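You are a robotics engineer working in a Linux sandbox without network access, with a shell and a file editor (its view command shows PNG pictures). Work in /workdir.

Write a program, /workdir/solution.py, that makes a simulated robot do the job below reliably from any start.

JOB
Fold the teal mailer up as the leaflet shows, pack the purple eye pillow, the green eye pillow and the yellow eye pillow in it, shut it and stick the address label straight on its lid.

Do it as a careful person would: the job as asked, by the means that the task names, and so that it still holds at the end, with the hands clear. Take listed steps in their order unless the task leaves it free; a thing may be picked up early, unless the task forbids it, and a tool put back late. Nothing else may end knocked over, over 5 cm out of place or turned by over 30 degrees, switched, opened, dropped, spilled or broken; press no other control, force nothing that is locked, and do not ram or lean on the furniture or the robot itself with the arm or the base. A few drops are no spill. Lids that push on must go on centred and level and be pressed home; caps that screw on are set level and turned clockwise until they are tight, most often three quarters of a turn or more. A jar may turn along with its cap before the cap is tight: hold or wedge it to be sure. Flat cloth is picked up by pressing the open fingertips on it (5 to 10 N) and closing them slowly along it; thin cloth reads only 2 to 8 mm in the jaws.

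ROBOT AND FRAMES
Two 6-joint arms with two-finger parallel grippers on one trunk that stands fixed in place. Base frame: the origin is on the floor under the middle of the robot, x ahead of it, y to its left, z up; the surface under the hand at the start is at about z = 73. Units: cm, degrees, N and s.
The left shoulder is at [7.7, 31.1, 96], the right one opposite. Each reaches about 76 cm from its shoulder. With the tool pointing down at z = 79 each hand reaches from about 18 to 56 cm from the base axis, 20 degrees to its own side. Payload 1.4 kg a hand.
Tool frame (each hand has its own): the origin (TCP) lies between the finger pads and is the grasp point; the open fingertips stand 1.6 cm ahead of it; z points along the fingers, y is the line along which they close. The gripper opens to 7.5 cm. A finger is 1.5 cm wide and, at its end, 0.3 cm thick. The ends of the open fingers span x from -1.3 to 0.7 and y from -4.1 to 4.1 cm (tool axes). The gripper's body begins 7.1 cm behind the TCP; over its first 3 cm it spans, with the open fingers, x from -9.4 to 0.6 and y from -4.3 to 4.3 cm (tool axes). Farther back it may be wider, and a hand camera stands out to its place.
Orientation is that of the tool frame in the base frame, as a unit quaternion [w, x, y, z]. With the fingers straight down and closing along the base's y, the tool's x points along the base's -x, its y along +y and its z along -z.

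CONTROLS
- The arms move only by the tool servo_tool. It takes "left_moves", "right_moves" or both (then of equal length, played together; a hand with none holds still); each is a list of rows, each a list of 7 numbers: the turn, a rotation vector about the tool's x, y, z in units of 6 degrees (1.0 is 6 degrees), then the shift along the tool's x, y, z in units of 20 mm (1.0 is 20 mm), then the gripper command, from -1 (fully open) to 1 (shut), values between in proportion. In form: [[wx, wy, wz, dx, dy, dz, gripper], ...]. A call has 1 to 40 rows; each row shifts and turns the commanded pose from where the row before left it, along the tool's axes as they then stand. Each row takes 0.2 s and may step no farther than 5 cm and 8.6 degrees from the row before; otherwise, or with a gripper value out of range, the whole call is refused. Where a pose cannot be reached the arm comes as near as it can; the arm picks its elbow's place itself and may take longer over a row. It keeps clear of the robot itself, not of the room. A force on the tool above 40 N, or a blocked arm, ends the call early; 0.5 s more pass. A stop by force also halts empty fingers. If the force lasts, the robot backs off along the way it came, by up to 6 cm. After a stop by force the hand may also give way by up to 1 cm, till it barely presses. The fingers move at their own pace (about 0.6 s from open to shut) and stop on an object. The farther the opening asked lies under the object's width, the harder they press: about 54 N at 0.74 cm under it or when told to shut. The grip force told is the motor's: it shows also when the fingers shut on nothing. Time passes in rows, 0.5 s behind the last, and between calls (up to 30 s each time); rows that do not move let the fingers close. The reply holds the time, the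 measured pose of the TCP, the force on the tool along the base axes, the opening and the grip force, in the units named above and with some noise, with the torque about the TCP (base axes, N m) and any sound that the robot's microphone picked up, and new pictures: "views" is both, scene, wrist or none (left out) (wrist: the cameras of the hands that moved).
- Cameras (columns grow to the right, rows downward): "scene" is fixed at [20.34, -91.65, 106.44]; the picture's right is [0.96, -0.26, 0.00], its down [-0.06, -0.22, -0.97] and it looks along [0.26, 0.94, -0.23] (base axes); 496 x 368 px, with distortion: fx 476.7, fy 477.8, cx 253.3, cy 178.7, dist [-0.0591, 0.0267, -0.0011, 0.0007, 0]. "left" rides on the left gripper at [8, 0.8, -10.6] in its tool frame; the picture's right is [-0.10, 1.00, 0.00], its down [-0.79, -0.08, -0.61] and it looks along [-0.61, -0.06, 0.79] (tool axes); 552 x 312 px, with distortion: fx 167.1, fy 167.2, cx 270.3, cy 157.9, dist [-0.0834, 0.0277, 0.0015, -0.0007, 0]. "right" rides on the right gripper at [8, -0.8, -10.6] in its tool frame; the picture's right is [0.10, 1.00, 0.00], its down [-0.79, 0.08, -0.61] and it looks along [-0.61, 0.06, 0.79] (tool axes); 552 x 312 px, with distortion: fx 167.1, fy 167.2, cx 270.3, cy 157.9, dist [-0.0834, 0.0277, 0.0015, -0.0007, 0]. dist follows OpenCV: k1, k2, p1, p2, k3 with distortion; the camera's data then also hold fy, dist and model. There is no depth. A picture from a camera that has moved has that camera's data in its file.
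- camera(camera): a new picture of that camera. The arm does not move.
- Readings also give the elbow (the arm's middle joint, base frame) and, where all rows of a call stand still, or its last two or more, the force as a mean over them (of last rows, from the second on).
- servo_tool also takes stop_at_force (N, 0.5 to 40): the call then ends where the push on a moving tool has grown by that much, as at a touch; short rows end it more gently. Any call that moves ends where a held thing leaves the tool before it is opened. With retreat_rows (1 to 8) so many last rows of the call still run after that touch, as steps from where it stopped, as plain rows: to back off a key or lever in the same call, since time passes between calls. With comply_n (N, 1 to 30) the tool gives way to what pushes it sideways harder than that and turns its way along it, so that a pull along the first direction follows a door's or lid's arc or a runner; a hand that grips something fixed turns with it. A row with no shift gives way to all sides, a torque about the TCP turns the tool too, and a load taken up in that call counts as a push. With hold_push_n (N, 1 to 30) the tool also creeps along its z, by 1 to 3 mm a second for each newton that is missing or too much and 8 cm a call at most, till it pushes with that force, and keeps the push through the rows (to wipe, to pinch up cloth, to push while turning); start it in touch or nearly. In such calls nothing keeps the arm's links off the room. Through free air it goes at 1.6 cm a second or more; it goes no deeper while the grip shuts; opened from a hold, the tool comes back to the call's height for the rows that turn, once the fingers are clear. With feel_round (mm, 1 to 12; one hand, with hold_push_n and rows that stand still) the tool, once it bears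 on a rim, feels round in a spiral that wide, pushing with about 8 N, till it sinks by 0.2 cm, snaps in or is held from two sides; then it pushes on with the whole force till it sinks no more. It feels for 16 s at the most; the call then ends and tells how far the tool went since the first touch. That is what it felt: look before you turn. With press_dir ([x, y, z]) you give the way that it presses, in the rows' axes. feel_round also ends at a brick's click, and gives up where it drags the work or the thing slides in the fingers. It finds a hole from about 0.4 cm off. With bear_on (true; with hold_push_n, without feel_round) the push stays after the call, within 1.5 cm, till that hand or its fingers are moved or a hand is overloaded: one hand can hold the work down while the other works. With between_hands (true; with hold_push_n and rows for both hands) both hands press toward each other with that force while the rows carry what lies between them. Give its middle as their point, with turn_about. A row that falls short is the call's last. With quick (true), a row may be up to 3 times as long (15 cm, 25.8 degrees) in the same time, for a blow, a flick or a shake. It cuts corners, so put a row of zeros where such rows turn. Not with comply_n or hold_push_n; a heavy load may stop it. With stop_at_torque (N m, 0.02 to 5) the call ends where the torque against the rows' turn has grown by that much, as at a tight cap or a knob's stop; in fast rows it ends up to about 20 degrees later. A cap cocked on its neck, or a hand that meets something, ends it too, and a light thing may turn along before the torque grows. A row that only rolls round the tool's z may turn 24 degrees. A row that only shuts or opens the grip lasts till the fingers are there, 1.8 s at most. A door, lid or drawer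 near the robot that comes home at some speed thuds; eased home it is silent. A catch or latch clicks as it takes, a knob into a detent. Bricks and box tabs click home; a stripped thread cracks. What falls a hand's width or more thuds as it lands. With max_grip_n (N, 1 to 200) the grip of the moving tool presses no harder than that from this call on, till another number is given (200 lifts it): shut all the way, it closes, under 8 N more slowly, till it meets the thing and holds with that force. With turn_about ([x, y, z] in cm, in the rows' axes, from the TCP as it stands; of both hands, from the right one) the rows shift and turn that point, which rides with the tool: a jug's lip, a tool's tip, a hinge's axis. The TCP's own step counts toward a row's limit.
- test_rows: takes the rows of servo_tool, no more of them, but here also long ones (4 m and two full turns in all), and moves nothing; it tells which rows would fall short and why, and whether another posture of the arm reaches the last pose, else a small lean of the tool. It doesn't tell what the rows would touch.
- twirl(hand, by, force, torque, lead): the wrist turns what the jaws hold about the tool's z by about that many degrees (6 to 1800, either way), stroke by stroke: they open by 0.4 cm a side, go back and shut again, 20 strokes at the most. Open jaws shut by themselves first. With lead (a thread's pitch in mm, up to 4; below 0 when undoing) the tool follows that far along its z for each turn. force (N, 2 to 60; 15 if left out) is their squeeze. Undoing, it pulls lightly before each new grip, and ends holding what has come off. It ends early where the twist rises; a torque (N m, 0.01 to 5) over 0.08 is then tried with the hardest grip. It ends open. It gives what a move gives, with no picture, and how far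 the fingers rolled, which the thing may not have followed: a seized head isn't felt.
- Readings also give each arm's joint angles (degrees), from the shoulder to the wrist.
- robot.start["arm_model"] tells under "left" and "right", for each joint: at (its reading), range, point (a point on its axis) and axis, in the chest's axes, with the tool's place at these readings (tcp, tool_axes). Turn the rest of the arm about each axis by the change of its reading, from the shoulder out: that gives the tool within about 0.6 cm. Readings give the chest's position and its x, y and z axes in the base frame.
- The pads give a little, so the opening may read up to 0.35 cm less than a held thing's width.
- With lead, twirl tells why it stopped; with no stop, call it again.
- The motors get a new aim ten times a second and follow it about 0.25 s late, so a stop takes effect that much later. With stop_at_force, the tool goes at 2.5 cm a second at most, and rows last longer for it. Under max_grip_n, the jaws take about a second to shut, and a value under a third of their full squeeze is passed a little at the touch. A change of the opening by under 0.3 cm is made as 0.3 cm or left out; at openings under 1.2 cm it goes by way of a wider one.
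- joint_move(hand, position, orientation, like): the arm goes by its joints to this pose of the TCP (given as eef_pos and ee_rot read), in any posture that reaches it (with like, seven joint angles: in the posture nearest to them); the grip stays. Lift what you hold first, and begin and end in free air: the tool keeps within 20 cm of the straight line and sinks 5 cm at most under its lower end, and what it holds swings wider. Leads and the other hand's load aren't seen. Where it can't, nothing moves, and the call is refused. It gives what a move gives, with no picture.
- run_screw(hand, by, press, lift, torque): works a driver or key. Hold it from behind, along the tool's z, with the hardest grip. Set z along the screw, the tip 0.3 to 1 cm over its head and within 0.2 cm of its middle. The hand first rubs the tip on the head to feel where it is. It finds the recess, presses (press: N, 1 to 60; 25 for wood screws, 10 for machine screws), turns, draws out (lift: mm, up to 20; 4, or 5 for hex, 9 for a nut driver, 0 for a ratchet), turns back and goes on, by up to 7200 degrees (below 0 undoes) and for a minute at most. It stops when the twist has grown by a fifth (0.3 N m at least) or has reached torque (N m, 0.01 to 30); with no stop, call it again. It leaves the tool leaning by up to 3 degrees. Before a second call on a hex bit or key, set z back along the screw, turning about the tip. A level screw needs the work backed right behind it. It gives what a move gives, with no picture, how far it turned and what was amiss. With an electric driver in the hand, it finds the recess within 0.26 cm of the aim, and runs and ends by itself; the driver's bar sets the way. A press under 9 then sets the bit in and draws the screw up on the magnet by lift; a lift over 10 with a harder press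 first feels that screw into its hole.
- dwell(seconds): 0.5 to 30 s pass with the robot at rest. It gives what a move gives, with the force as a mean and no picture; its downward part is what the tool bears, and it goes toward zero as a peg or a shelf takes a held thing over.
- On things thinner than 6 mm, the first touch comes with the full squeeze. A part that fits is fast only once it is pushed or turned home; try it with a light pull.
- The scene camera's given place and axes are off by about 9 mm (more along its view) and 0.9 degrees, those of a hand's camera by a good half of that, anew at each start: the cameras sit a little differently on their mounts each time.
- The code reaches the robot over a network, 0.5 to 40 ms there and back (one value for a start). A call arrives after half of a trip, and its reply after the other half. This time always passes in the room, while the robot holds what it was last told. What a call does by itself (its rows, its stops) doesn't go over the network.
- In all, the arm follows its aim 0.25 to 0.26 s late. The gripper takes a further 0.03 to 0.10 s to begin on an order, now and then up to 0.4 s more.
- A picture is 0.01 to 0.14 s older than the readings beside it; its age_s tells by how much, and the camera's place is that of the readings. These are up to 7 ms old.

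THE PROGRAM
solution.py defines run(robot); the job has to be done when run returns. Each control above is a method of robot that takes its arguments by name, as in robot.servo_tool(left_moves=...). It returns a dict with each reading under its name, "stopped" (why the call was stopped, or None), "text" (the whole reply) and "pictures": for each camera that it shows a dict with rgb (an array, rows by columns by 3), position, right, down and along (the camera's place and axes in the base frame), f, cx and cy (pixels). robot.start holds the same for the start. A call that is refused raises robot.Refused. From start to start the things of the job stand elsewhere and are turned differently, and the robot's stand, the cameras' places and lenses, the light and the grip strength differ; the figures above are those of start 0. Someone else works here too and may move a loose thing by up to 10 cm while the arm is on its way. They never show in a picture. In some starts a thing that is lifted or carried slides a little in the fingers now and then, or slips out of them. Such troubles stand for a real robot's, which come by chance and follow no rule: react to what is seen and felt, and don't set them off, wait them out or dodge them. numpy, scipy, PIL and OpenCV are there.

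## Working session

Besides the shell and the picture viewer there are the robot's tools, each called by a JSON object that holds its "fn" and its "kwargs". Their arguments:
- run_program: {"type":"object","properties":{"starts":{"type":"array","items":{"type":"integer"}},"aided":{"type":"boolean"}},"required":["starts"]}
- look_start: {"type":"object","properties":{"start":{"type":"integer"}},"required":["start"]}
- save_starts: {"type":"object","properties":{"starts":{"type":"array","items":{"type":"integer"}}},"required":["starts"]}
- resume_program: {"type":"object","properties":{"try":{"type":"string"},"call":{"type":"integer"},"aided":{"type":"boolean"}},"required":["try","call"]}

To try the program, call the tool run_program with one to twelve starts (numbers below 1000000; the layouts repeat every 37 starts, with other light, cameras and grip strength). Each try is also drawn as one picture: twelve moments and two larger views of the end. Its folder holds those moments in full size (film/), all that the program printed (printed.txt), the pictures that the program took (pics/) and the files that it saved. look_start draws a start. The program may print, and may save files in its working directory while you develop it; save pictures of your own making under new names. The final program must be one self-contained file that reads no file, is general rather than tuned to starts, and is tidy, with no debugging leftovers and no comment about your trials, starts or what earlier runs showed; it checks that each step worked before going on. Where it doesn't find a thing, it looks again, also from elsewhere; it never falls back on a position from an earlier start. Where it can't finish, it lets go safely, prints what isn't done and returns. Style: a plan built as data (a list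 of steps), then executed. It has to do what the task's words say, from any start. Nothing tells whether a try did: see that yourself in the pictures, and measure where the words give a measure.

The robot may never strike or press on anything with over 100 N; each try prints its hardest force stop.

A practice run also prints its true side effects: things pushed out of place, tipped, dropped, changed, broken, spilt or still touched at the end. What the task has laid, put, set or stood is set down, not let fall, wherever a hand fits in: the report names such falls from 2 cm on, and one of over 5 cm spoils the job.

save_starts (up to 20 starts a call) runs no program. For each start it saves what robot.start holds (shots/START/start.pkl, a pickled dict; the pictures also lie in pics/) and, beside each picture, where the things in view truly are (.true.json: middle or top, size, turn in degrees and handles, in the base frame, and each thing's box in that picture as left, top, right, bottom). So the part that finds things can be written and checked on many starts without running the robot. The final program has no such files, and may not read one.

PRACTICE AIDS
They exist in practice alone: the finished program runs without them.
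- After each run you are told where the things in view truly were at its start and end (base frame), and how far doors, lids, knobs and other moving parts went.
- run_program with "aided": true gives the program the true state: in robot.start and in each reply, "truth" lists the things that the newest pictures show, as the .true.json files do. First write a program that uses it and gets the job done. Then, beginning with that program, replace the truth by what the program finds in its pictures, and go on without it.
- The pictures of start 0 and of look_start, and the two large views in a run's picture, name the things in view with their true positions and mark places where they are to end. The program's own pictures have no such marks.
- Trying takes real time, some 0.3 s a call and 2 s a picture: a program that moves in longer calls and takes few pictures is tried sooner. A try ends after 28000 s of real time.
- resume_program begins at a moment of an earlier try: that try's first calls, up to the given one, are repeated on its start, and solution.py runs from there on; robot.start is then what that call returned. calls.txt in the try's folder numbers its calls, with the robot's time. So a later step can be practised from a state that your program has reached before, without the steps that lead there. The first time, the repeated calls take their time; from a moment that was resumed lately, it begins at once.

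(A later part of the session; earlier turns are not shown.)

```bash
cd /workdir; cat > tab2.py <<'E'
import json,glob,pickle,numpy as np
seen={}
for s in range(40):
    th={}
    for c in ['scene','left','right']:
        t=json.load(open(f'shots/{s}/pics/000_{c}.true.json'))['things']
        for x in t: th[x['name']]=x
    m=th['teal mailer'];a=np.radians(m['yaw']+90)
    R=np.array([[np.cos(a),-np.sin(a),0],[np.sin(a),np.cos(a),0],[0,0,1]])
    for n,x in th.items():
        if n.startswith('teal mailer '):
            e={}
            for k in ['centre','pivot','top']:
                if k in x: e[k]=R.T@(np.array(x[k])-m['centre'])
            if 'handles' in x: e['h']=R.T@(np.array(x['handles'][0])-m['centre'])
            if 'axis' in x: e['axis']=R.T@np.array(x['axis']); e['so']=np.array(x['shut_open'])
            seen.setdefault(n,[]).append(e)
        elif n in('label feeder','tear bar','bar holder','cheek plate','guide rod','cheek holder'):
            print(s,x, th.get('address label'))
for n,l in seen.items():
    print(n,len(l),{k:np.round(np.mean([e[k] for e in l if k in e],0),2).tolist() for k in l[0]})
for s in range(40):
    d=pickle.load(open(f'shots/{s}/start.pkl','rb'))
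    print(s,d['left_eef_pos'],d['right_eef_pos'],d['scene']['position'],d['scene']['along'],d['scene']['f'],d['scene']['rgb'].shape,d['left']['f'],d['right']['f'],d['left']['rgb'].shape,d['chest position'])
E
python3 tab2.py
```

```text
6 {'name': 'tear bar', 'centre': [38.5, -63.0, 75.4], 'size': [20.0, 2.0, 1.5], 'yaw': -90.0, 'tilt': 0, 'foot_top_z': [74.6, 76.1], 'box': [141, 113, 229, 128]} {'name': 'address label', 'centre': [59.2, -32.6, 80.5], 'size': [6.0, 9.0, 0.0], 'yaw': -110.0, 'tilt': 0, 'foot_top_z': [80.4, 80.6], 'box': [285, 187, 312, 210]}
6 {'name': 'guide rod', 'centre': [43.4, -63.0, 75.0], 'size': [17.0, 1.4, 1.4], 'yaw': -90.0, 'tilt': 9, 'foot_top_z': [74.2, 75.8], 'box': [156, 134, 224, 143]} {'name': 'address label', 'centre': [59.2, -32.6, 80.5], 'size': [6.0, 9.0, 0.0], 'yaw': -110.0, 'tilt': 0, 'foot_top_z': [80.4, 80.6], 'box': [285, 187, 312, 210]}
6 {'name': 'bar holder', 'centre': [40.7, -63.0, 74.0], 'size': [22.0, 10.0, 2.1], 'yaw': -90.0, 'tilt': 0, 'foot_top_z': [73.0, 75.1], 'box': [139, 102, 235, 146]} {'name': 'address label', 'centre': [59.2, -32.6, 80.5], 'size': [6.0, 9.0, 0.0], 'yaw': -110.0, 'tilt': 0, 'foot_top_z': [80.4, 80.6], 'box': [285, 187, 312, 210]}
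6 {'name': 'cheek plate', 'centre': [56.7, -59.6, 76.4], 'size': [1.2, 12.0, 5.6], 'yaw': -90.0, 'tilt': 0, 'foot_top_z': [73.6, 79.2]} {'name': 'address label', 'centre': [59.2, -32.6, 80.5], 'size': [6.0, 9.0, 0.0], 'yaw': -110.0, 'tilt': 0, 'foot_top_z': [80.4, 80.6], 'box': [285, 187, 312, 210]}
10 {'name': 'tear bar', 'centre': [33.5, -58.0, 75.4], 'size': [20.0, 2.0, 1.5], 'yaw': -90.0, 'tilt': 0, 'foot_top_z': [74.6, 76.1], 'box': [133, 88, 239, 108]} {'name': 'address label', 'centre': [56.3, -25.7, 80.5], 'size': [6.0, 9.0, 0.0], 'yaw': -108.0, 'tilt': 0, 'foot_top_z': [80.4, 80.6]}
10 {'name': 'guide rod', 'centre': [38.4, -58.0, 75.0], 'size': [17.0, 1.4, 1.4], 'yaw': -90.0, 'tilt': 9, 'foot_top_z': [74.2, 75.8], 'box': [152, 115, 233, 128]} {'name': 'address label', 'centre': [56.3, -25.7, 80.5], 'size': [6.0, 9.0, 0.0], 'yaw': -108.0, 'tilt': 0, 'foot_top_z': [80.4, 80.6]}
10 {'name': 'bar holder', 'centre': [35.7, -58.0, 74.0], 'size': [22.0, 10.0, 2.1], 'yaw': -90.0, 'tilt': 0, 'foot_top_z': [73.0, 75.1], 'box': [130, 75, 246, 132]} {'name': 'address label', 'centre': [56.3, -25.7, 80.5], 'size': [6.0, 9.0, 0.0], 'yaw': -108.0, 'tilt': 0, 'foot_top_z': [80.4, 80.6]}
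10 {'name': 'cheek plate', 'centre': [51.7, -58.2, 76.4], 'size': [1.2, 12.0, 5.6], 'yaw': -90.0, 'tilt': 0, 'foot_top_z': [73.6, 79.2]} {'name': 'address label', 'centre': [56.3, -25.7, 80.5], 'size': [6.0, 9.0, 0.0], 'yaw': -108.0, 'tilt': 0, 'foot_top_z': [80.4, 80.6]}
18 {'name': 'tear bar', 'centre': [33.5, -58.0, 75.4], 'size': [20.0, 2.0, 1.5], 'yaw': -90.0, 'tilt': 0, 'foot_top_z': [74.6, 76.1], 'box': [134, 96, 233, 116]} {'name': 'address label', 'centre': [48.9, -34.4, 80.5], 'size': [6.0, 9.0, 0.0], 'yaw': -89.0, 'tilt': 0, 'foot_top_z': [80.4, 80.6], 'box': [275, 167, 304, 196]}
18 {'name': 'guide rod', 'centre': [38.4, -58.0, 75.0], 'size': [17.0, 1.4, 1.4], 'yaw': -90.0, 'tilt': 9, 'foot_top_z': [74.2, 75.8], 'box': [150, 122, 228, 133]} {'name': 'address label', 'centre': [48.9, -34.4, 80.5], 'size': [6.0, 9.0, 0.0], 'yaw': -89.0, 'tilt': 0, 'foot_top_z': [80.4, 80.6], 'box': [275, 167, 304, 196]}
18 {'name': 'bar holder', 'centre': [35.7, -58.0, 74.0], 'size': [22.0, 10.0, 2.1], 'yaw': -90.0, 'tilt': 0, 'foot_top_z': [73.0, 75.1], 'box': [132, 85, 240, 138]} {'name': 'address label', 'centre': [48.9, -34.4, 80.5], 'size': [6.0, 9.0, 0.0], 'yaw': -89.0, 'tilt': 0, 'foot_top_z': [80.4, 80.6], 'box': [275, 167, 304, 196]}
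18 {'name': 'label feeder', 'centre': [52.7, -34.4, 76.7], 'size': [12.0, 11.8, 7.5], 'yaw': -89.0, 'tilt': 0, 'foot_top_z': [73.0, 80.5], 'box': [262, 160, 307, 208]} {'name': 'address label', 'centre': [48.9, -34.4, 80.5], 'size': [6.0, 9.0, 0.0], 'yaw': -89.0, 'tilt': 0, 'foot_top_z': [80.4, 80.6], 'box': [275, 167, 304, 196]}
31 {'name': 'guide rod', 'centre': [38.4, -58.0, 75.0], 'size': [17.0, 1.4, 1.4], 'yaw': -90.0, 'tilt': 9, 'foot_top_z': [74.2, 75.8], 'box': [171, 76, 268, 92]} {'name': 'address label', 'centre': [52.2, -37.8, 80.5], 'size': [6.0, 9.0, 0.0], 'yaw': -71.0, 'tilt': 0, 'foot_top_z': [80.4, 80.6], 'box': [303, 149, 336, 180]}
31 {'name': 'tear bar', 'centre': [33.5, -58.0, 75.4], 'size': [20.0, 2.0, 1.5], 'yaw': -90.0, 'tilt': 0, 'foot_top_z': [74.6, 76.1], 'box': [150, 41, 278, 66]} {'name': 'address label', 'centre': [52.2, -37.8, 80.5], 'size': [6.0, 9.0, 0.0], 'yaw': -71.0, 'tilt': 0, 'foot_top_z': [80.4, 80.6], 'box': [303, 149, 336, 180]}
31 {'name': 'bar holder', 'centre': [35.7, -58.0, 74.0], 'size': [22.0, 10.0, 2.1], 'yaw': -90.0, 'tilt': 0, 'foot_top_z': [73.0, 75.1], 'box': [145, 25, 286, 98]} {'name': 'address label', 'centre': [52.2, -37.8, 80.5], 'size': [6.0, 9.0, 0.0], 'yaw': -71.0, 'tilt': 0, 'foot_top_z': [80.4, 80.6], 'box': [303, 149, 336, 180]}
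31 {'name': 'cheek plate', 'centre': [51.7, -65.4, 76.4], 'size': [1.2, 12.0, 5.6], 'yaw': -90.0, 'tilt': 0, 'foot_top_z': [73.6, 79.2], 'box': [181, 115, 203, 159]} {'name': 'address label', 'centre': [52.2, -37.8, 80.5], 'size': [6.0, 9.0, 0.0], 'yaw': -71.0, 'tilt': 0, 'foot_top_z': [80.4, 80.6], 'box': [303, 149, 336, 180]}
31 {'name': 'cheek holder', 'centre': [51.7, -60.0, 73.7], 'size': [14.4, 14.0, 1.4], 'yaw': -90.0, 'tilt': 0, 'foot_top_z': [73.0, 74.4], 'box': [182, 107, 253, 164]} {'name': 'address label', 'centre': [52.2, -37.8, 80.5], 'size': [6.0, 9.0, 0.0], 'yaw': -71.0, 'tilt': 0, 'foot_top_z': [80.4, 80.6], 'box': [303, 149, 336, 180]}
31 {'name': 'label feeder', 'centre': [55.8, -36.6, 76.7], 'size': [12.0, 11.8, 7.5], 'yaw': -71.0, 'tilt': 0, 'foot_top_z': [73.0, 80.5], 'box': [290, 136, 350, 196]} {'name': 'address label', 'centre': [52.2, -37.8, 80.5], 'size': [6.0, 9.0, 0.0], 'yaw': -71.0, 'tilt': 0, 'foot_top_z': [80.4, 80.6], 'box': [303, 149, 336, 180]}
38 {'name': 'tear bar', 'centre': [33.5, -53.0, 75.4], 'size': [20.0, 2.0, 1.5], 'yaw': -90.0, 'tilt': 0, 'foot_top_z': [74.6, 76.1], 'box': [149, 80, 253, 109]} {'name': 'address label', 'centre': [50.6, -32.2, 80.5], 'size': [6.0, 9.0, 0.0], 'yaw': -65.0, 'tilt': 0, 'foot_top_z': [80.4, 80.6], 'box': [271, 169, 303, 201]}
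38 {'name': 'guide rod', 'centre': [38.4, -53.0, 75.0], 'size': [17.0, 1.4, 1.4], 'yaw': -90.0, 'tilt': 9, 'foot_top_z': [74.2, 75.8], 'box': [162, 108, 244, 128]} {'name': 'address label', 'centre': [50.6, -32.2, 80.5], 'size': [6.0, 9.0, 0.0], 'yaw': -65.0, 'tilt': 0, 'foot_top_z': [80.4, 80.6], 'box': [271, 169, 303, 201]}
38 {'name': 'bar holder', 'centre': [35.7, -53.0, 74.0], 'size': [22.0, 10.0, 2.1], 'yaw': -90.0, 'tilt': 0, 'foot_top_z': [73.0, 75.1], 'box': [147, 68, 259, 132]} {'name': 'address label', 'centre': [50.6, -32.2, 80.5], 'size': [6.0, 9.0, 0.0], 'yaw': -65.0, 'tilt': 0, 'foot_top_z': [80.4, 80.6], 'box': [271, 169, 303, 201]}
38 {'name': 'cheek plate', 'centre': [51.7, -53.2, 76.4], 'size': [1.2, 12.0, 5.6], 'yaw': -90.0, 'tilt': 0, 'foot_top_z': [73.6, 79.2], 'box': [198, 144, 208, 157]} {'name': 'address label', 'centre': [50.6, -32.2, 80.5], 'size': [6.0, 9.0, 0.0], 'yaw': -65.0, 'tilt': 0, 'foot_top_z': [80.4, 80.6], 'box': [271, 169, 303, 201]}
teal mailer inside 40 {'top': [0.4, -0.0, 0.2]}
teal mailer front wall 35 {'centre': [-9.88, -0.01, 0.0], 'pivot': [-6.64, -0.01, 0.0], 'axis': [-0.0, 1.0, 0.0], 'so': [90.0, 0.0]}
teal mailer left front ear 34 {'centre': [-9.78, 13.49, 0.0], 'pivot': [-9.98, 10.49, 0.0], 'h': [-9.38, 15.94, 0.0], 'axis': [1.0, 0.0, 0.0], 'so': [90.0, 0.0]}
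teal mailer right front ear 35 {'centre': [-9.74, -13.49, 0.0], 'pivot': [-9.96, -10.51, 0.0], 'h': [-9.35, -15.96, 0.0], 'axis': [-1.0, -0.0, 0.0], 'so': [90.0, 0.0]}
teal mailer left outer wall 29 {'centre': [0.0, 14.09, 0.0], 'pivot': [0.01, 10.81, 0.0], 'axis': [1.0, 0.0, 0.0], 'so': [90.0, 0.0]}
teal mailer right outer wall 36 {'centre': [0.01, -14.1, 0.0], 'pivot': [0.02, -10.82, 0.0], 'axis': [-1.0, -0.0, 0.0], 'so': [90.0, 0.0]}
teal mailer left wall top 23 {'centre': [0.01, 17.69, 0.0], 'pivot': [0.01, 17.32, 0.0], 'axis': [1.0, 0.0, 0.0], 'so': [90.0, 0.0]}
teal mailer back wall 30 {'centre': [9.92, 0.02, 0.0], 'pivot': [6.65, 0.02, 0.0], 'axis': [0.0, -1.0, 0.0], 'so': [90.0, 0.0]}
teal mailer right wall top 34 {'centre': [0.02, -17.7, 0.0], 'pivot': [0.01, -17.34, 0.0], 'axis': [-1.0, -0.0, 0.0], 'so': [90.0, 0.0]}
teal mailer right inner wall 23 {'centre': [0.02, -21.23, 0.0], 'pivot': [0.02, -18.02, 0.0], 'h': [0.04, -23.64, 0.0], 'axis': [-1.0, -0.0, 0.0], 'so': [90.0, 0.0]}
teal mailer right back ear 20 {'centre': [9.78, -13.49, 0.0], 'pivot': [9.99, -10.49, 0.0], 'h': [9.37, -15.94, 0.0], 'axis': [-1.0, -0.0, 0.0], 'so': [90.0, 0.0]}
teal mailer left inner wall 23 {'centre': [-0.01, 21.21, 0.0], 'pivot': [-0.01, 18.01, 0.0], 'h': [-0.01, 23.64, 0.0], 'axis': [1.0, 0.0, 0.0], 'so': [90.0, 0.0]}
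teal mailer left back ear 13 {'centre': [9.81, 13.48, 0.0], 'pivot': [10.0, 10.49, 0.0], 'h': [9.42, 15.93, 0.0], 'axis': [1.0, -0.0, 0.0], 'so': [90.0, 0.0]}
teal mailer left lid wing 4 {'centre': [19.88, 12.12, 0.0], 'pivot': [19.53, 9.69, 0.0], 'h': [21.26, 14.49, 0.0], 'axis': [1.0, -0.0, 0.0], 'so': [90.0, 0.0]}
teal mailer right lid wing 5 {'centre': [19.82, -12.12, 0.0], 'pivot': [19.49, -9.7, 0.0], 'h': [21.24, -14.5, 0.0], 'axis': [-1.0, -0.0, 0.0], 'so': [90.0, 0.0]}
teal mailer lid 2 {'centre': [19.63, -0.05, 0.0], 'pivot': [13.16, -0.07, 0.0], 'axis': [0.0, -1.0, 0.0], 'so': [90.0, 0.0]}Traceback (most recent call last):
  File "/workdir/tab2.py", line 24, in <module>
    print(s,d['left_eef_pos'],d['right_eef_pos'],d['scene']['position'],d['scene']['along'],d['scene']['f'],d['scene']['rgb'].shape,d['left']['f'],d['right']['f'],d['left']['rgb'].shape,d['chest position'])
                                                 ~^^^^^^^^^
KeyError: 'scene'
```

```bash
cd /workdir; python3 -c "
import pickle
for s in range(40):
    d=pickle.load(open(f'shots/{s}/start.pkl','rb'));p=d['pictures']
    print(s,d['left_eef_pos'],d['right_eef_pos'],p['scene']['position'],p['scene']['along'],p['scene']['f'],p['scene']['rgb'].shape,p['left']['f'],p['right']['f'],p['left']['rgb'].shape,d['chest position'])
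print(d.keys())
"; python3 - <<'E'
from PIL import Image
im=Image.open('/workdir/shots/2/pics/000_scene.png').crop((290,10,496,210)); im.resize((im.width*6,im.height*6),Image.LANCZOS).save('/workdir/v/a.png')
E
```

```text
0 [26.14, 46.53, 99.56] [25.76, -9.25, 101.52] [ 20.34 -91.65 106.44] [ 0.2576  0.9387 -0.229 ] 476.7 (368, 496, 3) 167.1 167.1 (312, 552, 3) [0.01, 0.0, 96.0]
1 [21.42, 50.75, 102.13] [26.93, -4.99, 94.47] [ 21.62 -83.6  120.33] [ 0.2489  0.8916 -0.3784] 476.7 (368, 496, 3) 167.1 167.1 (312, 552, 3) [-0.02, 0.01, 96.02]
2 [34.56, 19.22, 97.1] [31.58, -10.16, 94.47] [  5.76 -74.98 126.61] [ 0.4398  0.7353 -0.5157] 476.7 (368, 496, 3) 167.1 167.1 (312, 552, 3) [-0.0, 0.01, 95.99]
3 [26.33, 46.02, 99.94] [31.27, -11.41, 99.4] [ 28.38 -83.05 120.86] [ 0.1632  0.8842 -0.4377] 428.4 (368, 496, 3) 167.1 167.1 (312, 552, 3) [-0.01, 0.01, 96.0]
4 [33.77, 20.64, 94.45] [32.51, -7.43, 94.47] [  8.03 -82.16 116.03] [ 0.4332  0.836  -0.3369] 476.7 (368, 496, 3) 167.1 167.1 (312, 552, 3) [-0.01, 0.01, 95.99]
5 [30.02, 25.18, 94.44] [26.72, -5.68, 99.29] [-19.45 108.73 133.93] [ 0.4526 -0.7854 -0.4222] 476.7 (368, 496, 3) 167.1 167.1 (312, 552, 3) [0.0, -0.0, 96.0]
6 [24.73, 48.15, 99.4] [27.5, -44.52, 101.43] [ 14.25  91.51 107.62] [ 0.3432 -0.901  -0.2654] 476.7 (368, 496, 3) 167.1 167.1 (312, 552, 3) [0.0, 0.0, 96.01]
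7 [34.69, 35.62, 94.48] [27.01, 0.08, 94.38] [  14.8  -117.62  122.04] [ 0.2461  0.9317 -0.2672] 476.7 (368, 496, 3) 167.1 167.1 (312, 552, 3) [-0.01, 0.0, 96.0]
8 [28.75, 31.32, 97.58] [27.19, 1.53, 94.39] [  5.    84.34 123.39] [ 0.4038 -0.7828 -0.4735] 366.5 (368, 496, 3) 167.1 167.1 (312, 552, 3) [-0.01, -0.01, 96.0]
9 [25.22, 47.75, 96.65] [31.58, -10.56, 94.5] [ 25.98 -89.92 117.19] [ 0.1964  0.9009 -0.3869] 461.0 (368, 496, 3) 167.1 167.1 (312, 552, 3) [-0.02, 0.01, 96.0]
10 [22.47, 50.02, 100.99] [28.98, -41.87, 96.36] [ -0.6   88.51 107.22] [ 0.5023 -0.8298 -0.2433] 454.5 (368, 496, 3) 167.1 167.1 (312, 552, 3) [0.01, -0.01, 96.01]
11 [31.23, 24.31, 101.52] [27.13, -2.31, 94.44] [ 17.95 -89.69 115.55] [ 0.2513  0.9092 -0.332 ] 476.7 (368, 496, 3) 167.1 167.1 (312, 552, 3) [0.0, 0.0, 96.01]
12 [36.56, 15.18, 94.42] [31.56, -10.58, 94.49] [   2.09 -123.22  116.12] [ 0.3315  0.9158 -0.2267] 476.7 (368, 496, 3) 167.1 167.1 (312, 552, 3) [0.0, 0.0, 96.0]
13 [28.47, 17.62, 100.65] [35.62, -16.89, 94.45] [   2.56 -131.86  111.53] [ 0.2722  0.9446 -0.1834] 476.7 (368, 496, 3) 167.1 167.1 (312, 552, 3) [0.0, 0.02, 95.99]
14 [31.95, 23.39, 94.43] [25.52, -9.41, 101.53] [ 27.51  90.49 112.47] [ 0.1367 -0.9215 -0.3636] 390.7 (368, 496, 3) 167.1 167.1 (312, 552, 3) [-0.02, -0.02, 95.97]
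15 [31.48, 23.72, 100.72] [32.1, -8.9, 96.91] [ 25.64 -76.83 114.35] [ 0.2455  0.9082 -0.3389] 444.6 (368, 496, 3) 167.1 167.1 (312, 552, 3) [0.02, -0.0, 95.98]
16 [33.34, 21.26, 94.54] [36.36, -15.06, 94.44] [ -1.19 -80.93 127.04] [ 0.3909  0.8112 -0.435 ] 416.3 (368, 496, 3) 167.1 167.1 (312, 552, 3) [-0.0, -0.01, 96.02]
17 [32.71, 6.35, 94.61] [29.99, -14.59, 101.54] [  4.62 -87.11 111.76] [ 0.3309  0.8959 -0.2965] 427.2 (368, 496, 3) 167.1 167.1 (312, 552, 3) [0.0, 0.0, 96.01]
18 [36.95, 23.3, 94.39] [28.7, -42.16, 98.72] [-59.02 175.92 167.11] [ 0.482 -0.788 -0.383] 476.7 (368, 496, 3) 167.1 167.1 (312, 552, 3) [0.01, 0.01, 96.0]
19 [30.4, 13.97, 100.41] [35.8, -16.62, 94.43] [  1.68 116.81 111.  ] [ 0.3725 -0.9057 -0.2022] 476.7 (368, 496, 3) 167.1 167.1 (312, 552, 3) [0.02, -0.01, 96.0]
20 [29.69, 26.07, 103.07] [27.12, -2.88, 94.47] [ 21.13   3.07 179.99] [ 0.0988  0.067  -0.9928] 365.3 (368, 496, 3) 167.1 167.1 (312, 552, 3) [-0.0, 0.0, 95.98]
21 [21.72, 50.57, 100.53] [26.83, -4.89, 94.47] [ 20.33 -74.25 117.1 ] [ 0.3205  0.8758 -0.3609] 465.4 (368, 496, 3) 167.1 167.1 (312, 552, 3) [-0.0, -0.0, 96.01]
22 [34.24, 19.81, 94.52] [30.18, -14.29, 96.49] [ -2.49 -78.94 116.12] [ 0.4255  0.8425 -0.3303] 414.0 (368, 496, 3) 167.1 167.1 (312, 552, 3) [0.01, 0.02, 96.02]
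23 [26.24, 46.16, 101.77] [29.7, -15.16, 101.22] [  -2.82 -111.4   134.6 ] [ 0.4019  0.834  -0.3782] 476.7 (368, 496, 3) 167.1 167.1 (312, 552, 3) [-0.01, -0.01, 95.99]
24 [24.63, 48.17, 99.35] [32.08, -8.68, 94.41] [ 29.27 -80.34 122.09] [ 0.2001  0.8811 -0.4285] 443.7 (368, 496, 3) 167.1 167.1 (312, 552, 3) [-0.0, -0.01, 96.02]
25 [33.64, 51.35, 94.43] [36.18, -15.74, 94.43] [ 23.9  -83.48 111.84] [ 0.2808  0.8979 -0.339 ] 476.7 (368, 496, 3) 167.1 167.1 (312, 552, 3) [0.01, 0.0, 96.0]
26 [29.21, 41.6, 99.81] [30.96, -24.14, 98.42] [ 30.99 -98.95 113.02] [ 0.1438  0.927  -0.3464] 438.0 (368, 496, 3) 167.1 167.1 (312, 552, 3) [0.0, -0.0, 96.01]
27 [29.68, 36.95, 94.41] [27.28, -1.33, 94.37] [ 23.05 -83.73 108.14] [ 0.2063  0.9514 -0.2285] 476.4 (368, 496, 3) 167.1 167.1 (312, 552, 3) [-0.0, 0.0, 95.99]
28 [31.29, 11.71, 99.67] [31.68, -10.48, 97.55] [ 17.82  78.18 118.78] [ 0.2752 -0.876  -0.396 ] 415.0 (368, 496, 3) 167.1 167.1 (312, 552, 3) [0.01, 0.0, 96.0]
29 [34.48, 19.33, 94.46] [26.07, -8.17, 100.14] [ 19.84 -88.83 105.76] [ 0.3055  0.9277 -0.2146] 476.7 (368, 496, 3) 167.1 167.1 (312, 552, 3) [-0.0, -0.02, 96.01]
30 [27.49, 57.68, 94.6] [27.1, -3.63, 96.45] [  5.04 -74.06 110.91] [ 0.3768  0.8776 -0.2963] 412.0 (368, 496, 3) 167.1 167.1 (312, 552, 3) [-0.0, -0.03, 96.0]
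31 [31.21, 23.98, 98.44] [36.86, -47.18, 94.58] [  8.87  79.29 123.66] [ 0.3686 -0.8162 -0.4448] 396.4 (368, 496, 3) 167.1 167.1 (312, 552, 3) [0.0, 0.0, 95.98]
32 [17.46, 53.37, 97.84] [27.26, -1.72, 94.4] [ 28.96 -84.91 107.72] [ 0.126   0.9635 -0.2362] 476.7 (368, 496, 3) 167.1 167.1 (312, 552, 3) [0.01, -0.0, 95.99]
33 [31.7, 29.11, 94.56] [27.17, -2.85, 94.4] [  7.73 -69.17 118.28] [ 0.4661  0.7999 -0.3781] 476.7 (368, 496, 3) 167.1 167.1 (312, 552, 3) [0.0, 0.01, 96.0]
34 [34.22, 19.96, 98.0] [32.58, -7.58, 94.42] [ 21.91  85.19 108.75] [ 0.2627 -0.9138 -0.3098] 476.7 (368, 496, 3) 167.1 167.1 (312, 552, 3) [0.0, 0.01, 96.0]
35 [28.32, 17.77, 101.96] [26.92, -4.53, 97.5] [  18.37 -122.63  122.26] [ 0.2164  0.937  -0.2741] 476.7 (368, 496, 3) 167.1 167.1 (312, 552, 3) [0.0, -0.01, 96.01]
36 [25.1, 47.16, 101.25] [36.54, -15.27, 94.42] [  -3.05 -153.25  137.55] [ 0.2441  0.9139 -0.3243] 476.7 (368, 496, 3) 167.1 167.1 (312, 552, 3) [0.0, -0.01, 96.02]
37 [29.19, 16.36, 102.42] [34.74, -18.7, 94.42] [ 11.55 -90.14 117.07] [ 0.3903  0.8398 -0.3773] 476.7 (368, 496, 3) 167.1 167.1 (312, 552, 3) [0.0, -0.01, 96.0]
38 [35.26, 32.73, 94.37] [29.4, -40.72, 98.61] [ 19.84  95.08 125.73] [ 0.2249 -0.8738 -0.4311] 385.4 (368, 496, 3) 167.1 167.1 (312, 552, 3) [0.0, -0.0, 96.0]
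39 [25.31, 47.07, 101.78] [32.07, -8.5, 94.46] [  -2.73 -103.73  138.  ] [ 0.4067  0.8063 -0.4295] 476.7 (368, 496, 3) 167.1 167.1 (312, 552, 3) [-0.01, -0.01, 96.02]
dict_keys(['stopped', 'text', 'clock', 'left_eef_pos', 'left_ee_rot', 'left_ft_force', 'left_torque', 'left_opening', 'left_grip_force', 'left_joint angles', 'left_elbow', 'right_eef_pos', 'right_ee_rot', 'right_ft_force', 'right_torque', 'right_opening', 'right_grip_force', 'right_joint angles', 'right_elbow', 'chest position', 'chest axes', 'pictures', 'arm_model'])
```

View /workdir/v/a.png

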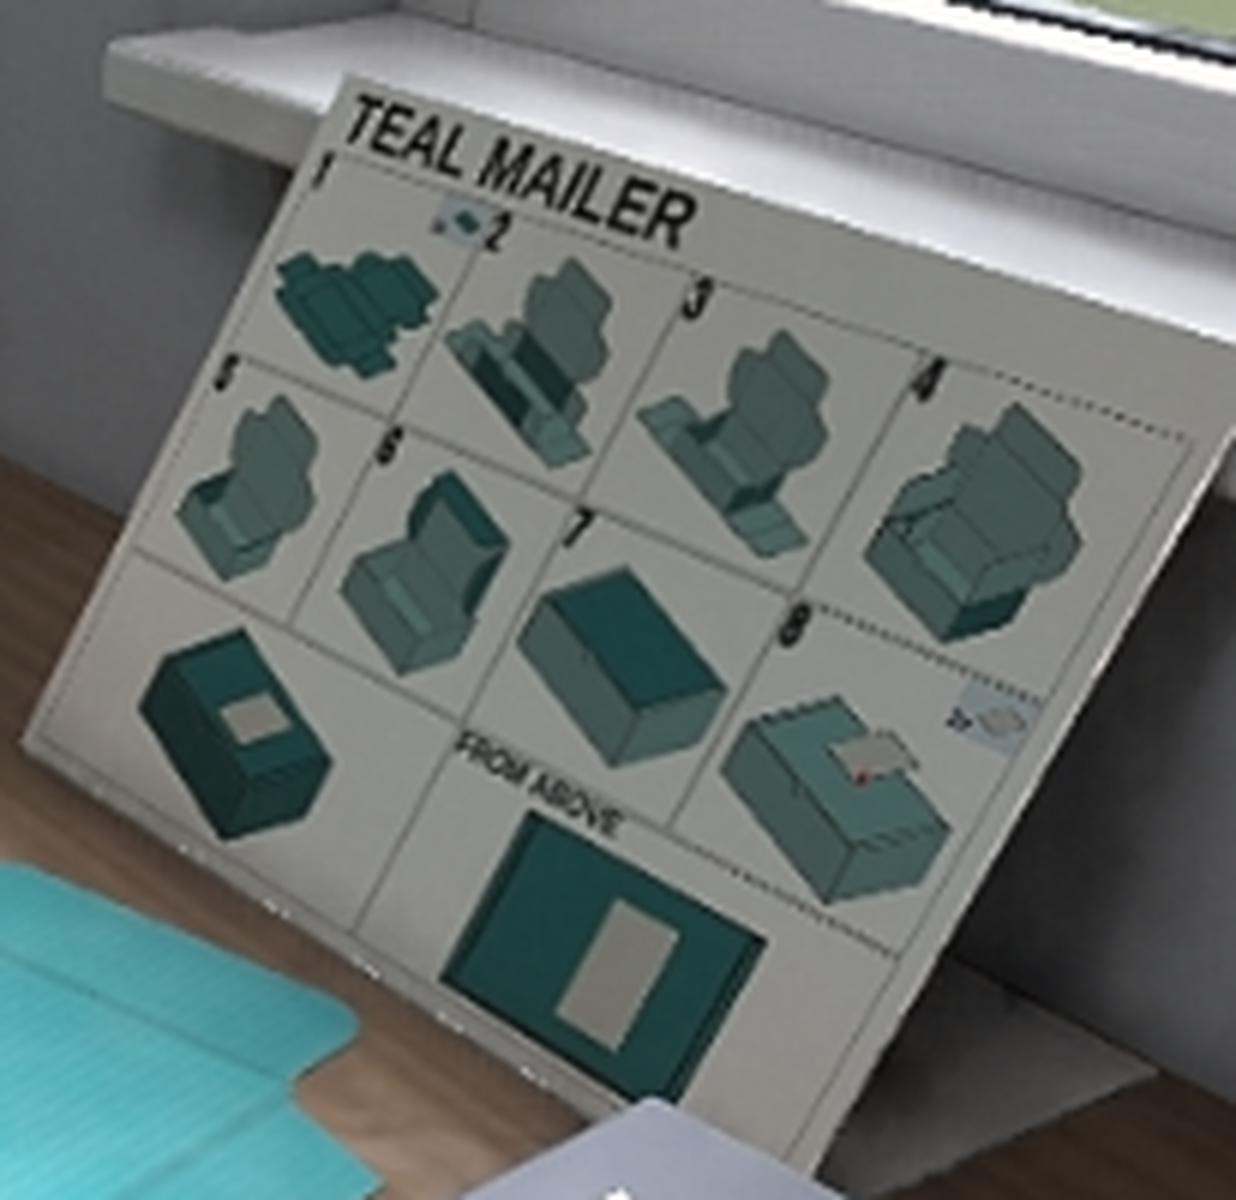

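```bash
cd /workdir; cat > kin.py <<'E'
import numpy as np, pickle
from scipy.spatial.transform import Rotation as Rot
def rv(v): return Rot.from_rotvec(np.asarray(v,float)).as_matrix()
def rot(axis,deg):
    a=np.asarray(axis,float); return rv(a/np.linalg.norm(a)*np.radians(deg))
def unit(v): v=np.asarray(v,float); return v/np.linalg.norm(v)
def frame(z,x=None,y=None):
    z=unit(z)
    if x is not None:
        x=np.asarray(x,float); x=unit(x-z*(x@z)); y=np.cross(z,x)
    else:
        y=np.asarray(y,float); y=unit(y-z*(y@z)); x=np.cross(y,z)
    return np.column_stack([x,y,z])
class Arm:
    def __init__(s,start,side):
        m=start['arm_model'][side]; k=[0,1,3,4,5,6]
        s.at=np.array(m['at'])[k]; s.ax=np.array([unit(m['axis'][i]) for i in k]); s.pt=np.array(m['point'])[k]+start['chest position']
        s.rng=np.array(m['range'])[k]; s.tcp=np.array(m['tcp'])+start['chest position']
        s.R0=Rot.from_matrix(np.array(m['tool_axes']).T).as_matrix()
    def fk(s,q,full=False):
        R=np.eye(3);t=np.zeros(3);P=[];A=[]
        for i in range(6):
            P.append(R@s.pt[i]+t);A.append(R@s.ax[i])
            r=rv(s.ax[i]*np.radians(q[i]-s.at[i])); t=t+R@(s.pt[i]-r@s.pt[i]); R=R@r
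        if full: return R@s.tcp+t,R@s.R0,np.array(P),np.array(A)
        return R@s.tcp+t,R@s.R0
    def jac(s,q):
        p,R,P,A=s.fk(q,True)
        return np.vstack([np.cross(A,p-P).T,A.T])
    def ik(s,p,R,q0=None,it=60):
        q=np.array(s.at if q0 is None else q0,float)
        W=np.array([1,1,1,20,20,20.])
        for _ in range(it):
            pp,RR,P,A=s.fk(q,True)
            e=np.r_[p-pp,Rot.from_matrix(R@RR.T).as_rotvec()]*W
            if np.abs(e).max()<0.01: break
            J=np.vstack([np.cross(A,pp-P).T,A.T])*W[:,None]
            d=np.degrees(np.linalg.solve(J.T@J+1.0*np.eye(6),J.T@e))
            d*=min(1,20/np.abs(d).max())
            q=np.clip(q+d,s.rng[:,0],s.rng[:,1])
        return q,np.linalg.norm(e[:3]),np.degrees(np.linalg.norm(e[3:])/20)
E
cat > solution.py <<'E'
import os,sys
def run(robot):
    print(os.getcwd(), os.listdir('.'), __file__ if '__file__' in globals() else None)
    try:
        import kin; print('import ok')
    except Exception as e: print('no import',e)
    def show(r): print({k:v for k,v in r.items() if k in('clock','right_eef_pos','right_ee_rot','right_ft_force','stopped','right_opening')})
    print([k for k in robot.start])
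    print(robot.start.get('truth'))
    for i in range(3):
        show(robot.servo_tool(right_moves=[[0,0,0,0,0,0,-1]]*3))
    for i in range(3):
        show(robot.servo_tool(right_moves=[[0,0,0,-1,0,0,-1]]*3))
    for i in range(3):
        show(robot.servo_tool(right_moves=[[0,0,0,1,0,0,-1]]*3))
    for i in range(10):
        show(robot.servo_tool(right_moves=[[0,0,0,0,0,0.05,-1]]))
    for i in range(10):
        show(robot.servo_tool(right_moves=[[0,0,0,0,0,-0.05,-1]]))
    r=robot.servo_tool(right_moves=[[0,0,0,0,0,0,1]]*3,views='both')
    print(r['text']); print(r.keys()); print(r['pictures'].keys())
    r=robot.camera(camera='left'); print(r['text']); print(r.keys())
E
python3 -c "
import kin,pickle,numpy as np
d=pickle.load(open('shots/0/start.pkl','rb'))
for s in ['left','right']:
    a=kin.Arm(d,s); print(a.fk(a.at)); print(a.fk([0,0,90,0,90,0],True))
"
```

```text
(array([26.13, 46.54, 99.57]), array([[-0.99999422, -0.00319039, -0.00117693],
       [-0.00320982,  0.99985208,  0.01689742],
       [ 0.00112284,  0.0169011 , -0.99985654]]))
(array([ 56.53718837,  29.9887422 , 123.99620092]), array([[-1.27153533e-05,  5.81319481e-05,  9.99999998e-01],
       [-1.40837742e-04,  9.99999988e-01, -5.81337383e-05],
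       [-9.99999990e-01, -1.40838481e-04, -1.27071660e-05]]), array([[  6.01      ,  30.        ,  91.91      ],
       [  8.00971424,  29.99344554,  96.        ],
       [  8.01364121,  29.99875189, 122.40176805],
       [ 32.50973314,  29.99500881, 128.39562876],
       [ 39.90307314,  29.99808295, 132.34431389],
       [ 43.44054126,  29.99728734, 128.40100073]]), array([[ 0.00000000e+00,  0.00000000e+00, -1.00000000e+00],
       [ 1.42801985e-04,  9.99999990e-01,  0.00000000e+00],
       [ 1.42801985e-04,  9.99999990e-01, -1.76391534e-18],
       [ 1.42801985e-04,  9.99999990e-01, -7.05898400e-18],
       [ 7.72235060e-05,  5.52598595e-05,  9.99999995e-01],
       [-9.99999998e-01,  5.62172597e-05,  3.57208585e-05]]))
(array([ 25.75,  -9.22, 101.51]), array([[-9.99995615e-01, -2.89882637e-03,  6.05502941e-04],
       [-2.90110633e-03,  9.99988575e-01, -3.79908592e-03],
       [-5.94483133e-04, -3.80082589e-03, -9.99992600e-01]]))
(array([ 56.53545757, -29.99375617, 123.99656784]), array([[-1.04994994e-04, -5.73732711e-06,  9.99999994e-01],
       [ 2.66963025e-05,  1.00000000e+00,  5.74013012e-06],
       [-9.99999994e-01,  2.66969050e-05, -1.04994841e-04]]), array([[  6.01      , -30.        ,  91.91      ],
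       [  8.00904587, -29.99604829,  96.        ],
       [  8.00903427, -29.99711926, 122.39669295],
       [ 32.50842986, -29.99912576, 128.39554383],
       [ 39.90086114, -30.00305309, 132.34487849],
       [ 43.43844657, -29.99646611, 128.39588546]]), array([[ 0.00000000e+00,  0.00000000e+00,  1.00000000e+00],
       [ 4.36142500e-05,  9.99999999e-01,  0.00000000e+00],
       [ 4.36142500e-05,  9.99999999e-01, -6.07396897e-18],
       [ 4.36142500e-05,  9.99999999e-01, -1.91982488e-17],
       [-8.00858280e-05,  3.49288333e-09, -9.99999997e-01],
       [ 9.99999994e-01,  4.87028870e-06, -1.10504792e-04]]))
```

{"fn": "run_program", "kwargs": {"starts": [0], "aided": true}}

```text
start 0: the program ran to its end; ended at 25 s after 31 calls; force stops 0; side effects: none; picture: runs/003_start0/film.png
truly, at the start (base frame, cm): teal mailer middle [36.6, -9.5, 73.1], turned -86.0 degrees; eye pillow middle [33.2, 30.1, 73.9], turned -172.0 degrees; teal mailer inside top [37.0, -9.5, 73.3], turned -86.0 degrees; eye pillow middle [45.2, 27.2, 73.9], turned 16.0 degrees; eye pillow middle [61.6, 17.0, 73.9], turned -49.0 degrees; address label middle [47.6, -43.8, 80.5], turned -122.0 degrees; foam insert middle [36.7, 43.5, 75.3], turned -89.0 degrees; teal mailer front wall middle [26.8, -10.3, 73.1], turned to 0.0 degrees (shut 90.0, open 0.0); gift tray middle [36.7, 62.0, 75.1], turned -90.0 degrees; teal mailer left front ear middle [25.8, 3.2, 73.1], turned to -0.0 degrees (shut 90.0, open 0.0); teal mailer right front ear middle [27.9, -23.7, 73.1], turned to -0.0 degrees (shut 90.0, open 0.0); teal mailer left outer wall middle [35.5, 4.5, 73.1], turned to 0.0 degrees (shut 90.0, open 0.0); teal mailer right outer wall middle [37.7,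 -23.6, 73.1], turned to 0.0 degrees (shut 90.0, open 0.0); teal mailer left wall top middle [35.3, 8.1, 73.1], turned to 0.0 degrees (shut 90.0, open 0.0); teal mailer back wall middle [46.5, -8.8, 73.1], turned to -0.0 degrees (shut 90.0, open 0.0); teal mailer right wall top middle [38.0, -27.2, 73.1], turned to 0.0 degrees (shut 90.0, open 0.0)
truly, at the end (base frame, cm): teal mailer middle [36.6, -9.5, 73.1], turned -86.0 degrees; eye pillow middle [33.2, 30.1, 73.9], turned -172.0 degrees; teal mailer inside top [37.0, -9.5, 73.3], turned -86.0 degrees; eye pillow middle [45.2, 27.2, 73.9], turned 16.0 degrees; eye pillow middle [61.6, 17.0, 73.9], turned -49.0 degrees; address label middle [47.6, -43.8, 80.5], turned -122.0 degrees; foam insert middle [36.7, 43.5, 75.3], turned -89.0 degrees; teal mailer front wall middle [26.8, -10.3, 73.1], turned to 0.0 degrees (shut 90.0, open 0.0); gift tray middle [36.7, 62.0, 75.1], turned -90.0 degrees; teal mailer left front ear middle [25.8, 3.2, 73.1], turned to -0.0 degrees (shut 90.0, open 0.0); teal mailer right front ear middle [27.9, -23.7, 73.1], turned to -0.0 degrees (shut 90.0, open 0.0); lavender tube middle [54.2, 49.5, 76.8], turned -90.0 degrees; teal mailer left outer wall middle [35.5, 4.5, 73.1], turned to 0.0 degrees (shut 90.0, open 0.0); greeting card middle [54.3, 42.5, 76.6], turned -90.0 degrees; roll-on bottle middle [54.2, 55.0, 76.2], turned -90.0 degrees; teal mailer right outer wall middle [37.7, -23.6, 73.1], turned to 0.0 degrees (shut 90.0, open 0.0)
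truly, parts that move: teal mailer front wall turns from 90 (shut) to 0 (open) degrees: 0 at the start, 0 to 0 on the way, 0 at the end; teal mailer left front ear turns from 90 (shut) to 0 (open) degrees: -0 at the start, -0 to -0 on the way, -0 at the end; teal mailer right front ear turns from 90 (shut) to 0 (open) degrees: -0 at the start, -0 to -0 on the way, -0 at the end; teal mailer left outer wall turns from 90 (shut) to 0 (open) degrees: 0 at the start, 0 to 0 on the way, 0 at the end; teal mailer right outer wall turns from 90 (shut) to 0 (open) degrees: 0 at the start, 0 to 0 on the way, 0 at the end; teal mailer left wall top turns from 90 (shut) to 0 (open) degrees: 0 at the start, 0 to 0 on the way, 0 at the end; teal mailer back wall turns from 90 (shut) to 0 (open) degrees: -0 at the start, -0 to -0 on the way, -0 at the end; teal mailer right wall top turns from 90 (shut) to 0 (open) degrees: 0 at the start, 0 to 0 on the way, 0 at the end
0.003], 'right_ft_force': [-0.1, -0.1, 0.1], 'right_opening': 7.5}
{'stopped': None, 'clock': 20.0, 'right_eef_pos': [15.44, -9.42, 100.3], 'right_ee_rot': [0.001, -0.003, 1.0, 0.003], 'right_ft_force': [0.6, 0.5, 0.1], 'right_opening': 7.5}
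{'stopped': None, 'clock': 20.7, 'right_eef_pos': [15.48, -9.39, 100.35], 'right_ee_rot': [0.002, -0.003, 1.0, 0.003], 'right_ft_force': [-0.8, -0.6, -0.6], 'right_opening': 7.5}
{'stopped': None, 'clock': 21.4, 'right_eef_pos': [15.48, -9.39, 100.57], 'right_ee_rot': [0.002, -0.003, 1.0, 0.003], 'right_ft_force': [-0.3, -0.5, -1.0], 'right_opening': 7.5}
{'stopped': None, 'clock': 22.1, 'right_eef_pos': [15.49, -9.37, 100.56], 'right_ee_rot': [0.002, -0.003, 1.0, 0.003], 'right_ft_force': [-0.7, -0.5, 0.0], 'right_opening': 7.5}
{'stopped': None, 'clock': 22.8, 'right_eef_pos': [15.47, -9.4, 100.68], 'right_ee_rot': [0.002, -0.003, 1.0, 0.003], 'right_ft_force': [-0.8, -0.5, -0.9], 'right_opening': 7.5}
{'stopped': None, 'clock': 23.5, 'right_eef_pos': [15.49, -9.34, 100.8], 'right_ee_rot': [0.002, -0.003, 1.0, 0.004], 'right_ft_force': [-0.4, -1.3, -0.6], 'right_opening': 7.5}
clock: 25.1
left_eef_pos: [26.13, 46.54, 99.56]
left_ee_rot: [-0.001, -0.002, 1.0, 0.009]
left_ft_force: [-0.4, -0.3, 0.0]
left_mean force: [-0.04, -0.04, 0.22]
left_torque: [0.04, 0.01, -0.03]
left_opening: 7.5
left_grip_force: 0.1
left_joint angles: [-33.5, 4.8, 0.0, 96.1, 78.7, 90.9, -33.4]
left_elbow: [9.5, 32.3, 122.28]
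right_eef_pos: [15.59, -9.42, 100.79]
right_ee_rot: [0.005, -0.002, 1.0, 0.003]
right_ft_force: [0.1, 0.1, 0.2]
right_mean force: [0.07, -0.48, -0.43]
right_torque: [0.01, 0.01, -0.02]
right_opening: 0.0
right_grip_force: 39.4
right_joint angles: [56.1, -5.3, 0.0, 103.2, 81.5, 90.3, 55.9]
right_elbow: [5.8, -30.4, 122.3]
right joints allow a turn about the tool's z of: [60.0, -190.0]
chest position: [0.01, 0.0, 96.0]
chest axes: [[1.0, 0.0, 0.0], [0.0, 1.0, 0.0], [0.0, 0.0, 1.0]]
dict_keys(['stopped', 'text', 'clock', 'left_eef_pos', 'left_ee_rot', 'left_ft_force', 'left_mean force', 'left_torque', 'left_opening', 'left_grip_force', 'left_joint angles', 'left_elbow', 'right_eef_pos', 'right_ee_rot', 'right_ft_force', 'right_mean force', 'right_torque', 'right_opening', 'right_grip_force', 'right_joint angles', 'right_elbow', "right joints allow a turn about the tool's z of", 'chest position', 'chest axes', 'truth', 'pictures'])
dict_keys(['scene', 'right'])
taken
dict_keys(['stopped', 'text', 'taken', 'truth', 'pictures'])
```

```bash
cd /workdir; ls runs/003_start0 runs/003_start0/*/; cut -c1-220 runs/003_start0/printed.txt | head -36; head -5 runs/003_start0/calls.txt
```

```text
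runs/003_start0:
calls.txt
film
film.png
pics
printed.txt
solution.py

runs/003_start0/film/:
00_0s.png
01_5s.png
02_5s.png
03_11s.png
04_11s.png
05_16s.png
06_16s.png
07_22s.png
08_22s.png
09_25s.png
10_25s.png
11_25s.png

runs/003_start0/pics/:
000_left.json
000_left.png
000_right.json
000_right.png
000_scene.json
000_scene.png
034_right.json
034_right.png
034_scene.json
034_scene.png
035_left.json
035_left.png
/workdir/runs/003_start0 ['.link', 'solution.py', 'printed.txt', 'pics'] solution.py
no import No module named 'kin'
['stopped', 'text', 'clock', 'left_eef_pos', 'left_ee_rot', 'left_ft_force', 'left_torque', 'left_opening', 'left_grip_force', 'left_joint angles', 'left_elbow', 'right_eef_pos', 'right_ee_rot', 'right_ft_force', 'right_
[{'name': 'teal mailer', 'centre': [36.6, -9.5, 73.1], 'size': [21.6, 13.3, 0.3], 'yaw': -86.0, 'tilt': 0, 'foot_top_z': [73.0, 73.3]}, {'name': 'eye pillow', 'centre': [33.2, 30.1, 73.9], 'size': [5.4, 11.8, 1.8], 'yaw'
{'stopped': None, 'clock': 1.1, 'right_eef_pos': [25.76, -9.23, 101.52], 'right_ee_rot': [0.0, -0.002, 1.0, -0.002], 'right_ft_force': [-0.6, -0.1, 0.3], 'right_opening': 7.5}
{'stopped': None, 'clock': 2.3, 'right_eef_pos': [25.76, -9.23, 101.52], 'right_ee_rot': [0.0, -0.002, 1.0, -0.002], 'right_ft_force': [0.3, -0.3, -0.6], 'right_opening': 7.5}
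{'stopped': None, 'clock': 3.4, 'right_eef_pos': [25.76, -9.23, 101.52], 'right_ee_rot': [0.0, -0.002, 1.0, -0.002], 'right_ft_force': [0.5, -0.5, -1.0], 'right_opening': 7.5}
{'stopped': None, 'clock': 4.5, 'right_eef_pos': [31.61, -9.14, 101.4], 'right_ee_rot': [0.003, 0.0, 1.0, -0.001], 'right_ft_force': [-1.5, -0.6, -1.3], 'right_opening': 7.5}
{'stopped': None, 'clock': 5.2, 'right_eef_pos': [32.48, -9.16, 101.31], 'right_ee_rot': [0.003, 0.001, 1.0, -0.001], 'right_ft_force': [-2.5, -0.7, -0.7], 'right_opening': 7.5}
{'stopped': None, 'clock': 5.9, 'right_eef_pos': [33.35, -9.19, 101.13], 'right_ee_rot': [0.005, -0.001, 1.0, 0.002], 'right_ft_force': [-2.7, -1.3, -2.1], 'right_opening': 7.5}
{'stopped': None, 'clock': 7.0, 'right_eef_pos': [27.66, -9.35, 100.89], 'right_ee_rot': [0.004, -0.003, 1.0, 0.001], 'right_ft_force': [1.7, 0.9, 1.3], 'right_opening': 7.5}
{'stopped': None, 'clock': 8.1, 'right_eef_pos': [21.74, -9.51, 100.86], 'right_ee_rot': [0.002, -0.002, 1.0, 0.002], 'right_ft_force': [1.7, 1.8, 1.5], 'right_opening': 7.5}
{'stopped': None, 'clock': 9.2, 'right_eef_pos': [15.53, -9.34, 100.83], 'right_ee_rot': [0.002, -0.003, 1.0, 0.004], 'right_ft_force': [0.5, 0.0, 0.2], 'right_opening': 7.5}
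{'stopped': None, 'clock': 10.0, 'right_eef_pos': [15.49, -9.29, 100.8], 'right_ee_rot': [0.002, -0.003, 1.0, 0.004], 'right_ft_force': [0.3, -0.1, -0.2], 'right_opening': 7.5}
{'stopped': None, 'clock': 10.7, 'right_eef_pos': [15.53, -9.3, 100.8], 'right_ee_rot': [0.002, -0.003, 1.0, 0.004], 'right_ft_force': [0.4, 0.0, -1.6], 'right_opening': 7.5}
{'stopped': None, 'clock': 11.4, 'right_eef_pos': [15.52, -9.34, 100.63], 'right_ee_rot': [0.002, -0.003, 1.0, 0.003], 'right_ft_force': [0.1, 0.1, 2.2], 'right_opening': 7.5}
{'stopped': None, 'clock': 12.1, 'right_eef_pos': [15.54, -9.34, 100.63], 'right_ee_rot': [0.002, -0.003, 1.0, 0.003], 'right_ft_force': [0.6, 0.4, 0.7], 'right_opening': 7.5}
{'stopped': None, 'clock': 12.8, 'right_eef_pos': [15.51, -9.34, 100.41], 'right_ee_rot': [0.002, -0.003, 1.0, 0.003], 'right_ft_force': [0.7, 0.5, 1.1], 'right_opening': 7.5}
{'stopped': None, 'clock': 13.5, 'right_eef_pos': [15.52, -9.29, 100.38], 'right_ee_rot': [0.002, -0.004, 1.0, 0.005], 'right_ft_force': [0.6, 0.6, 0.2], 'right_opening': 7.5}
{'stopped': None, 'clock': 14.2, 'right_eef_pos': [15.55, -9.29, 100.32], 'right_ee_rot': [0.002, -0.003, 1.0, 0.005], 'right_ft_force': [-0.6, 0.9, -0.1], 'right_opening': 7.5}
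{'stopped': None, 'clock': 15.0, 'right_eef_pos': [15.46, -9.34, 100.16], 'right_ee_rot': [0.001, -0.003, 1.0, 0.003], 'right_ft_force': [0.7, 0.2, 0.2], 'right_opening': 7.5}
{'stopped': None, 'clock': 15.7, 'right_eef_pos': [15.49, -9.33, 100.13], 'right_ee_rot': [0.001, -0.003, 1.0, 0.003], 'right_ft_force': [0.6, 0.5, 1.5], 'right_opening': 7.5}
{'stopped': None, 'clock': 16.4, 'right_eef_pos': [15.42, -9.4, 99.96], 'right_ee_rot': [0.001, -0.003, 1.0, 0.003], 'right_ft_force': [0.0, -0.3, -0.4], 'right_opening': 7.5}
{'stopped': None, 'clock': 17.1, 'right_eef_pos': [15.44, -9.42, 99.96], 'right_ee_rot': [0.001, -0.003, 1.0, 0.002], 'right_ft_force': [0.0, -0.3, 0.1], 'right_opening': 7.5}
{'stopped': None, 'clock': 17.8, 'right_eef_pos': [15.43, -9.44, 99.99], 'right_ee_rot': [0.0, -0.003, 1.0, 0.002], 'right_ft_force': [-0.2, 0.7, -0.3], 'right_opening': 7.5}
{'stopped': None, 'clock': 18.5, 'right_eef_pos': [15.46, -9.37, 100.05], 'right_ee_rot': [0.002, -0.003, 1.0, 0.003], 'right_ft_force': [-0.4, -0.7, -0.8], 'right_opening': 7.5}
{'stopped': None, 'clock': 19.2, 'right_eef_pos': [15.4, -9.42, 100.13], 'right_ee_rot': [0.001, -0.003, 1.0, 0.003], 'right_ft_force': [-0.1, -0.1, 0.1], 'right_opening': 7.5}
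{'stopped': None, 'clock': 20.0, 'right_eef_pos': [15.44, -9.42, 100.3], 'right_ee_rot': [0.001, -0.003, 1.0, 0.003], 'right_ft_force': [0.6, 0.5, 0.1], 'right_opening': 7.5}
{'stopped': None, 'clock': 20.7, 'right_eef_pos': [15.48, -9.39, 100.35], 'right_ee_rot': [0.002, -0.003, 1.0, 0.003], 'right_ft_force': [-0.8, -0.6, -0.6], 'right_opening': 7.5}
{'stopped': None, 'clock': 21.4, 'right_eef_pos': [15.48, -9.39, 100.57], 'right_ee_rot': [0.002, -0.003, 1.0, 0.003], 'right_ft_force': [-0.3, -0.5, -1.0], 'right_opening': 7.5}
{'stopped': None, 'clock': 22.1, 'right_eef_pos': [15.49, -9.37, 100.56], 'right_ee_rot': [0.002, -0.003, 1.0, 0.003], 'right_ft_force': [-0.7, -0.5, 0.0], 'right_opening': 7.5}
{'stopped': None, 'clock': 22.8, 'right_eef_pos': [15.47, -9.4, 100.68], 'right_ee_rot': [0.002, -0.003, 1.0, 0.003], 'right_ft_force': [-0.8, -0.5, -0.9], 'right_opening': 7.5}
{'stopped': None, 'clock': 23.5, 'right_eef_pos': [15.49, -9.34, 100.8], 'right_ee_rot': [0.002, -0.003, 1.0, 0.004], 'right_ft_force': [-0.4, -1.3, -0.6], 'right_opening': 7.5}
clock: 25.1
left_eef_pos: [26.13, 46.54, 99.56]
left_ee_rot: [-0.001, -0.002, 1.0, 0.009]
1 1.1 s servo_tool
2 2.3 s servo_tool
3 3.4 s servo_tool
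4 4.5 s servo_tool
5 5.2 s servo_tool
```

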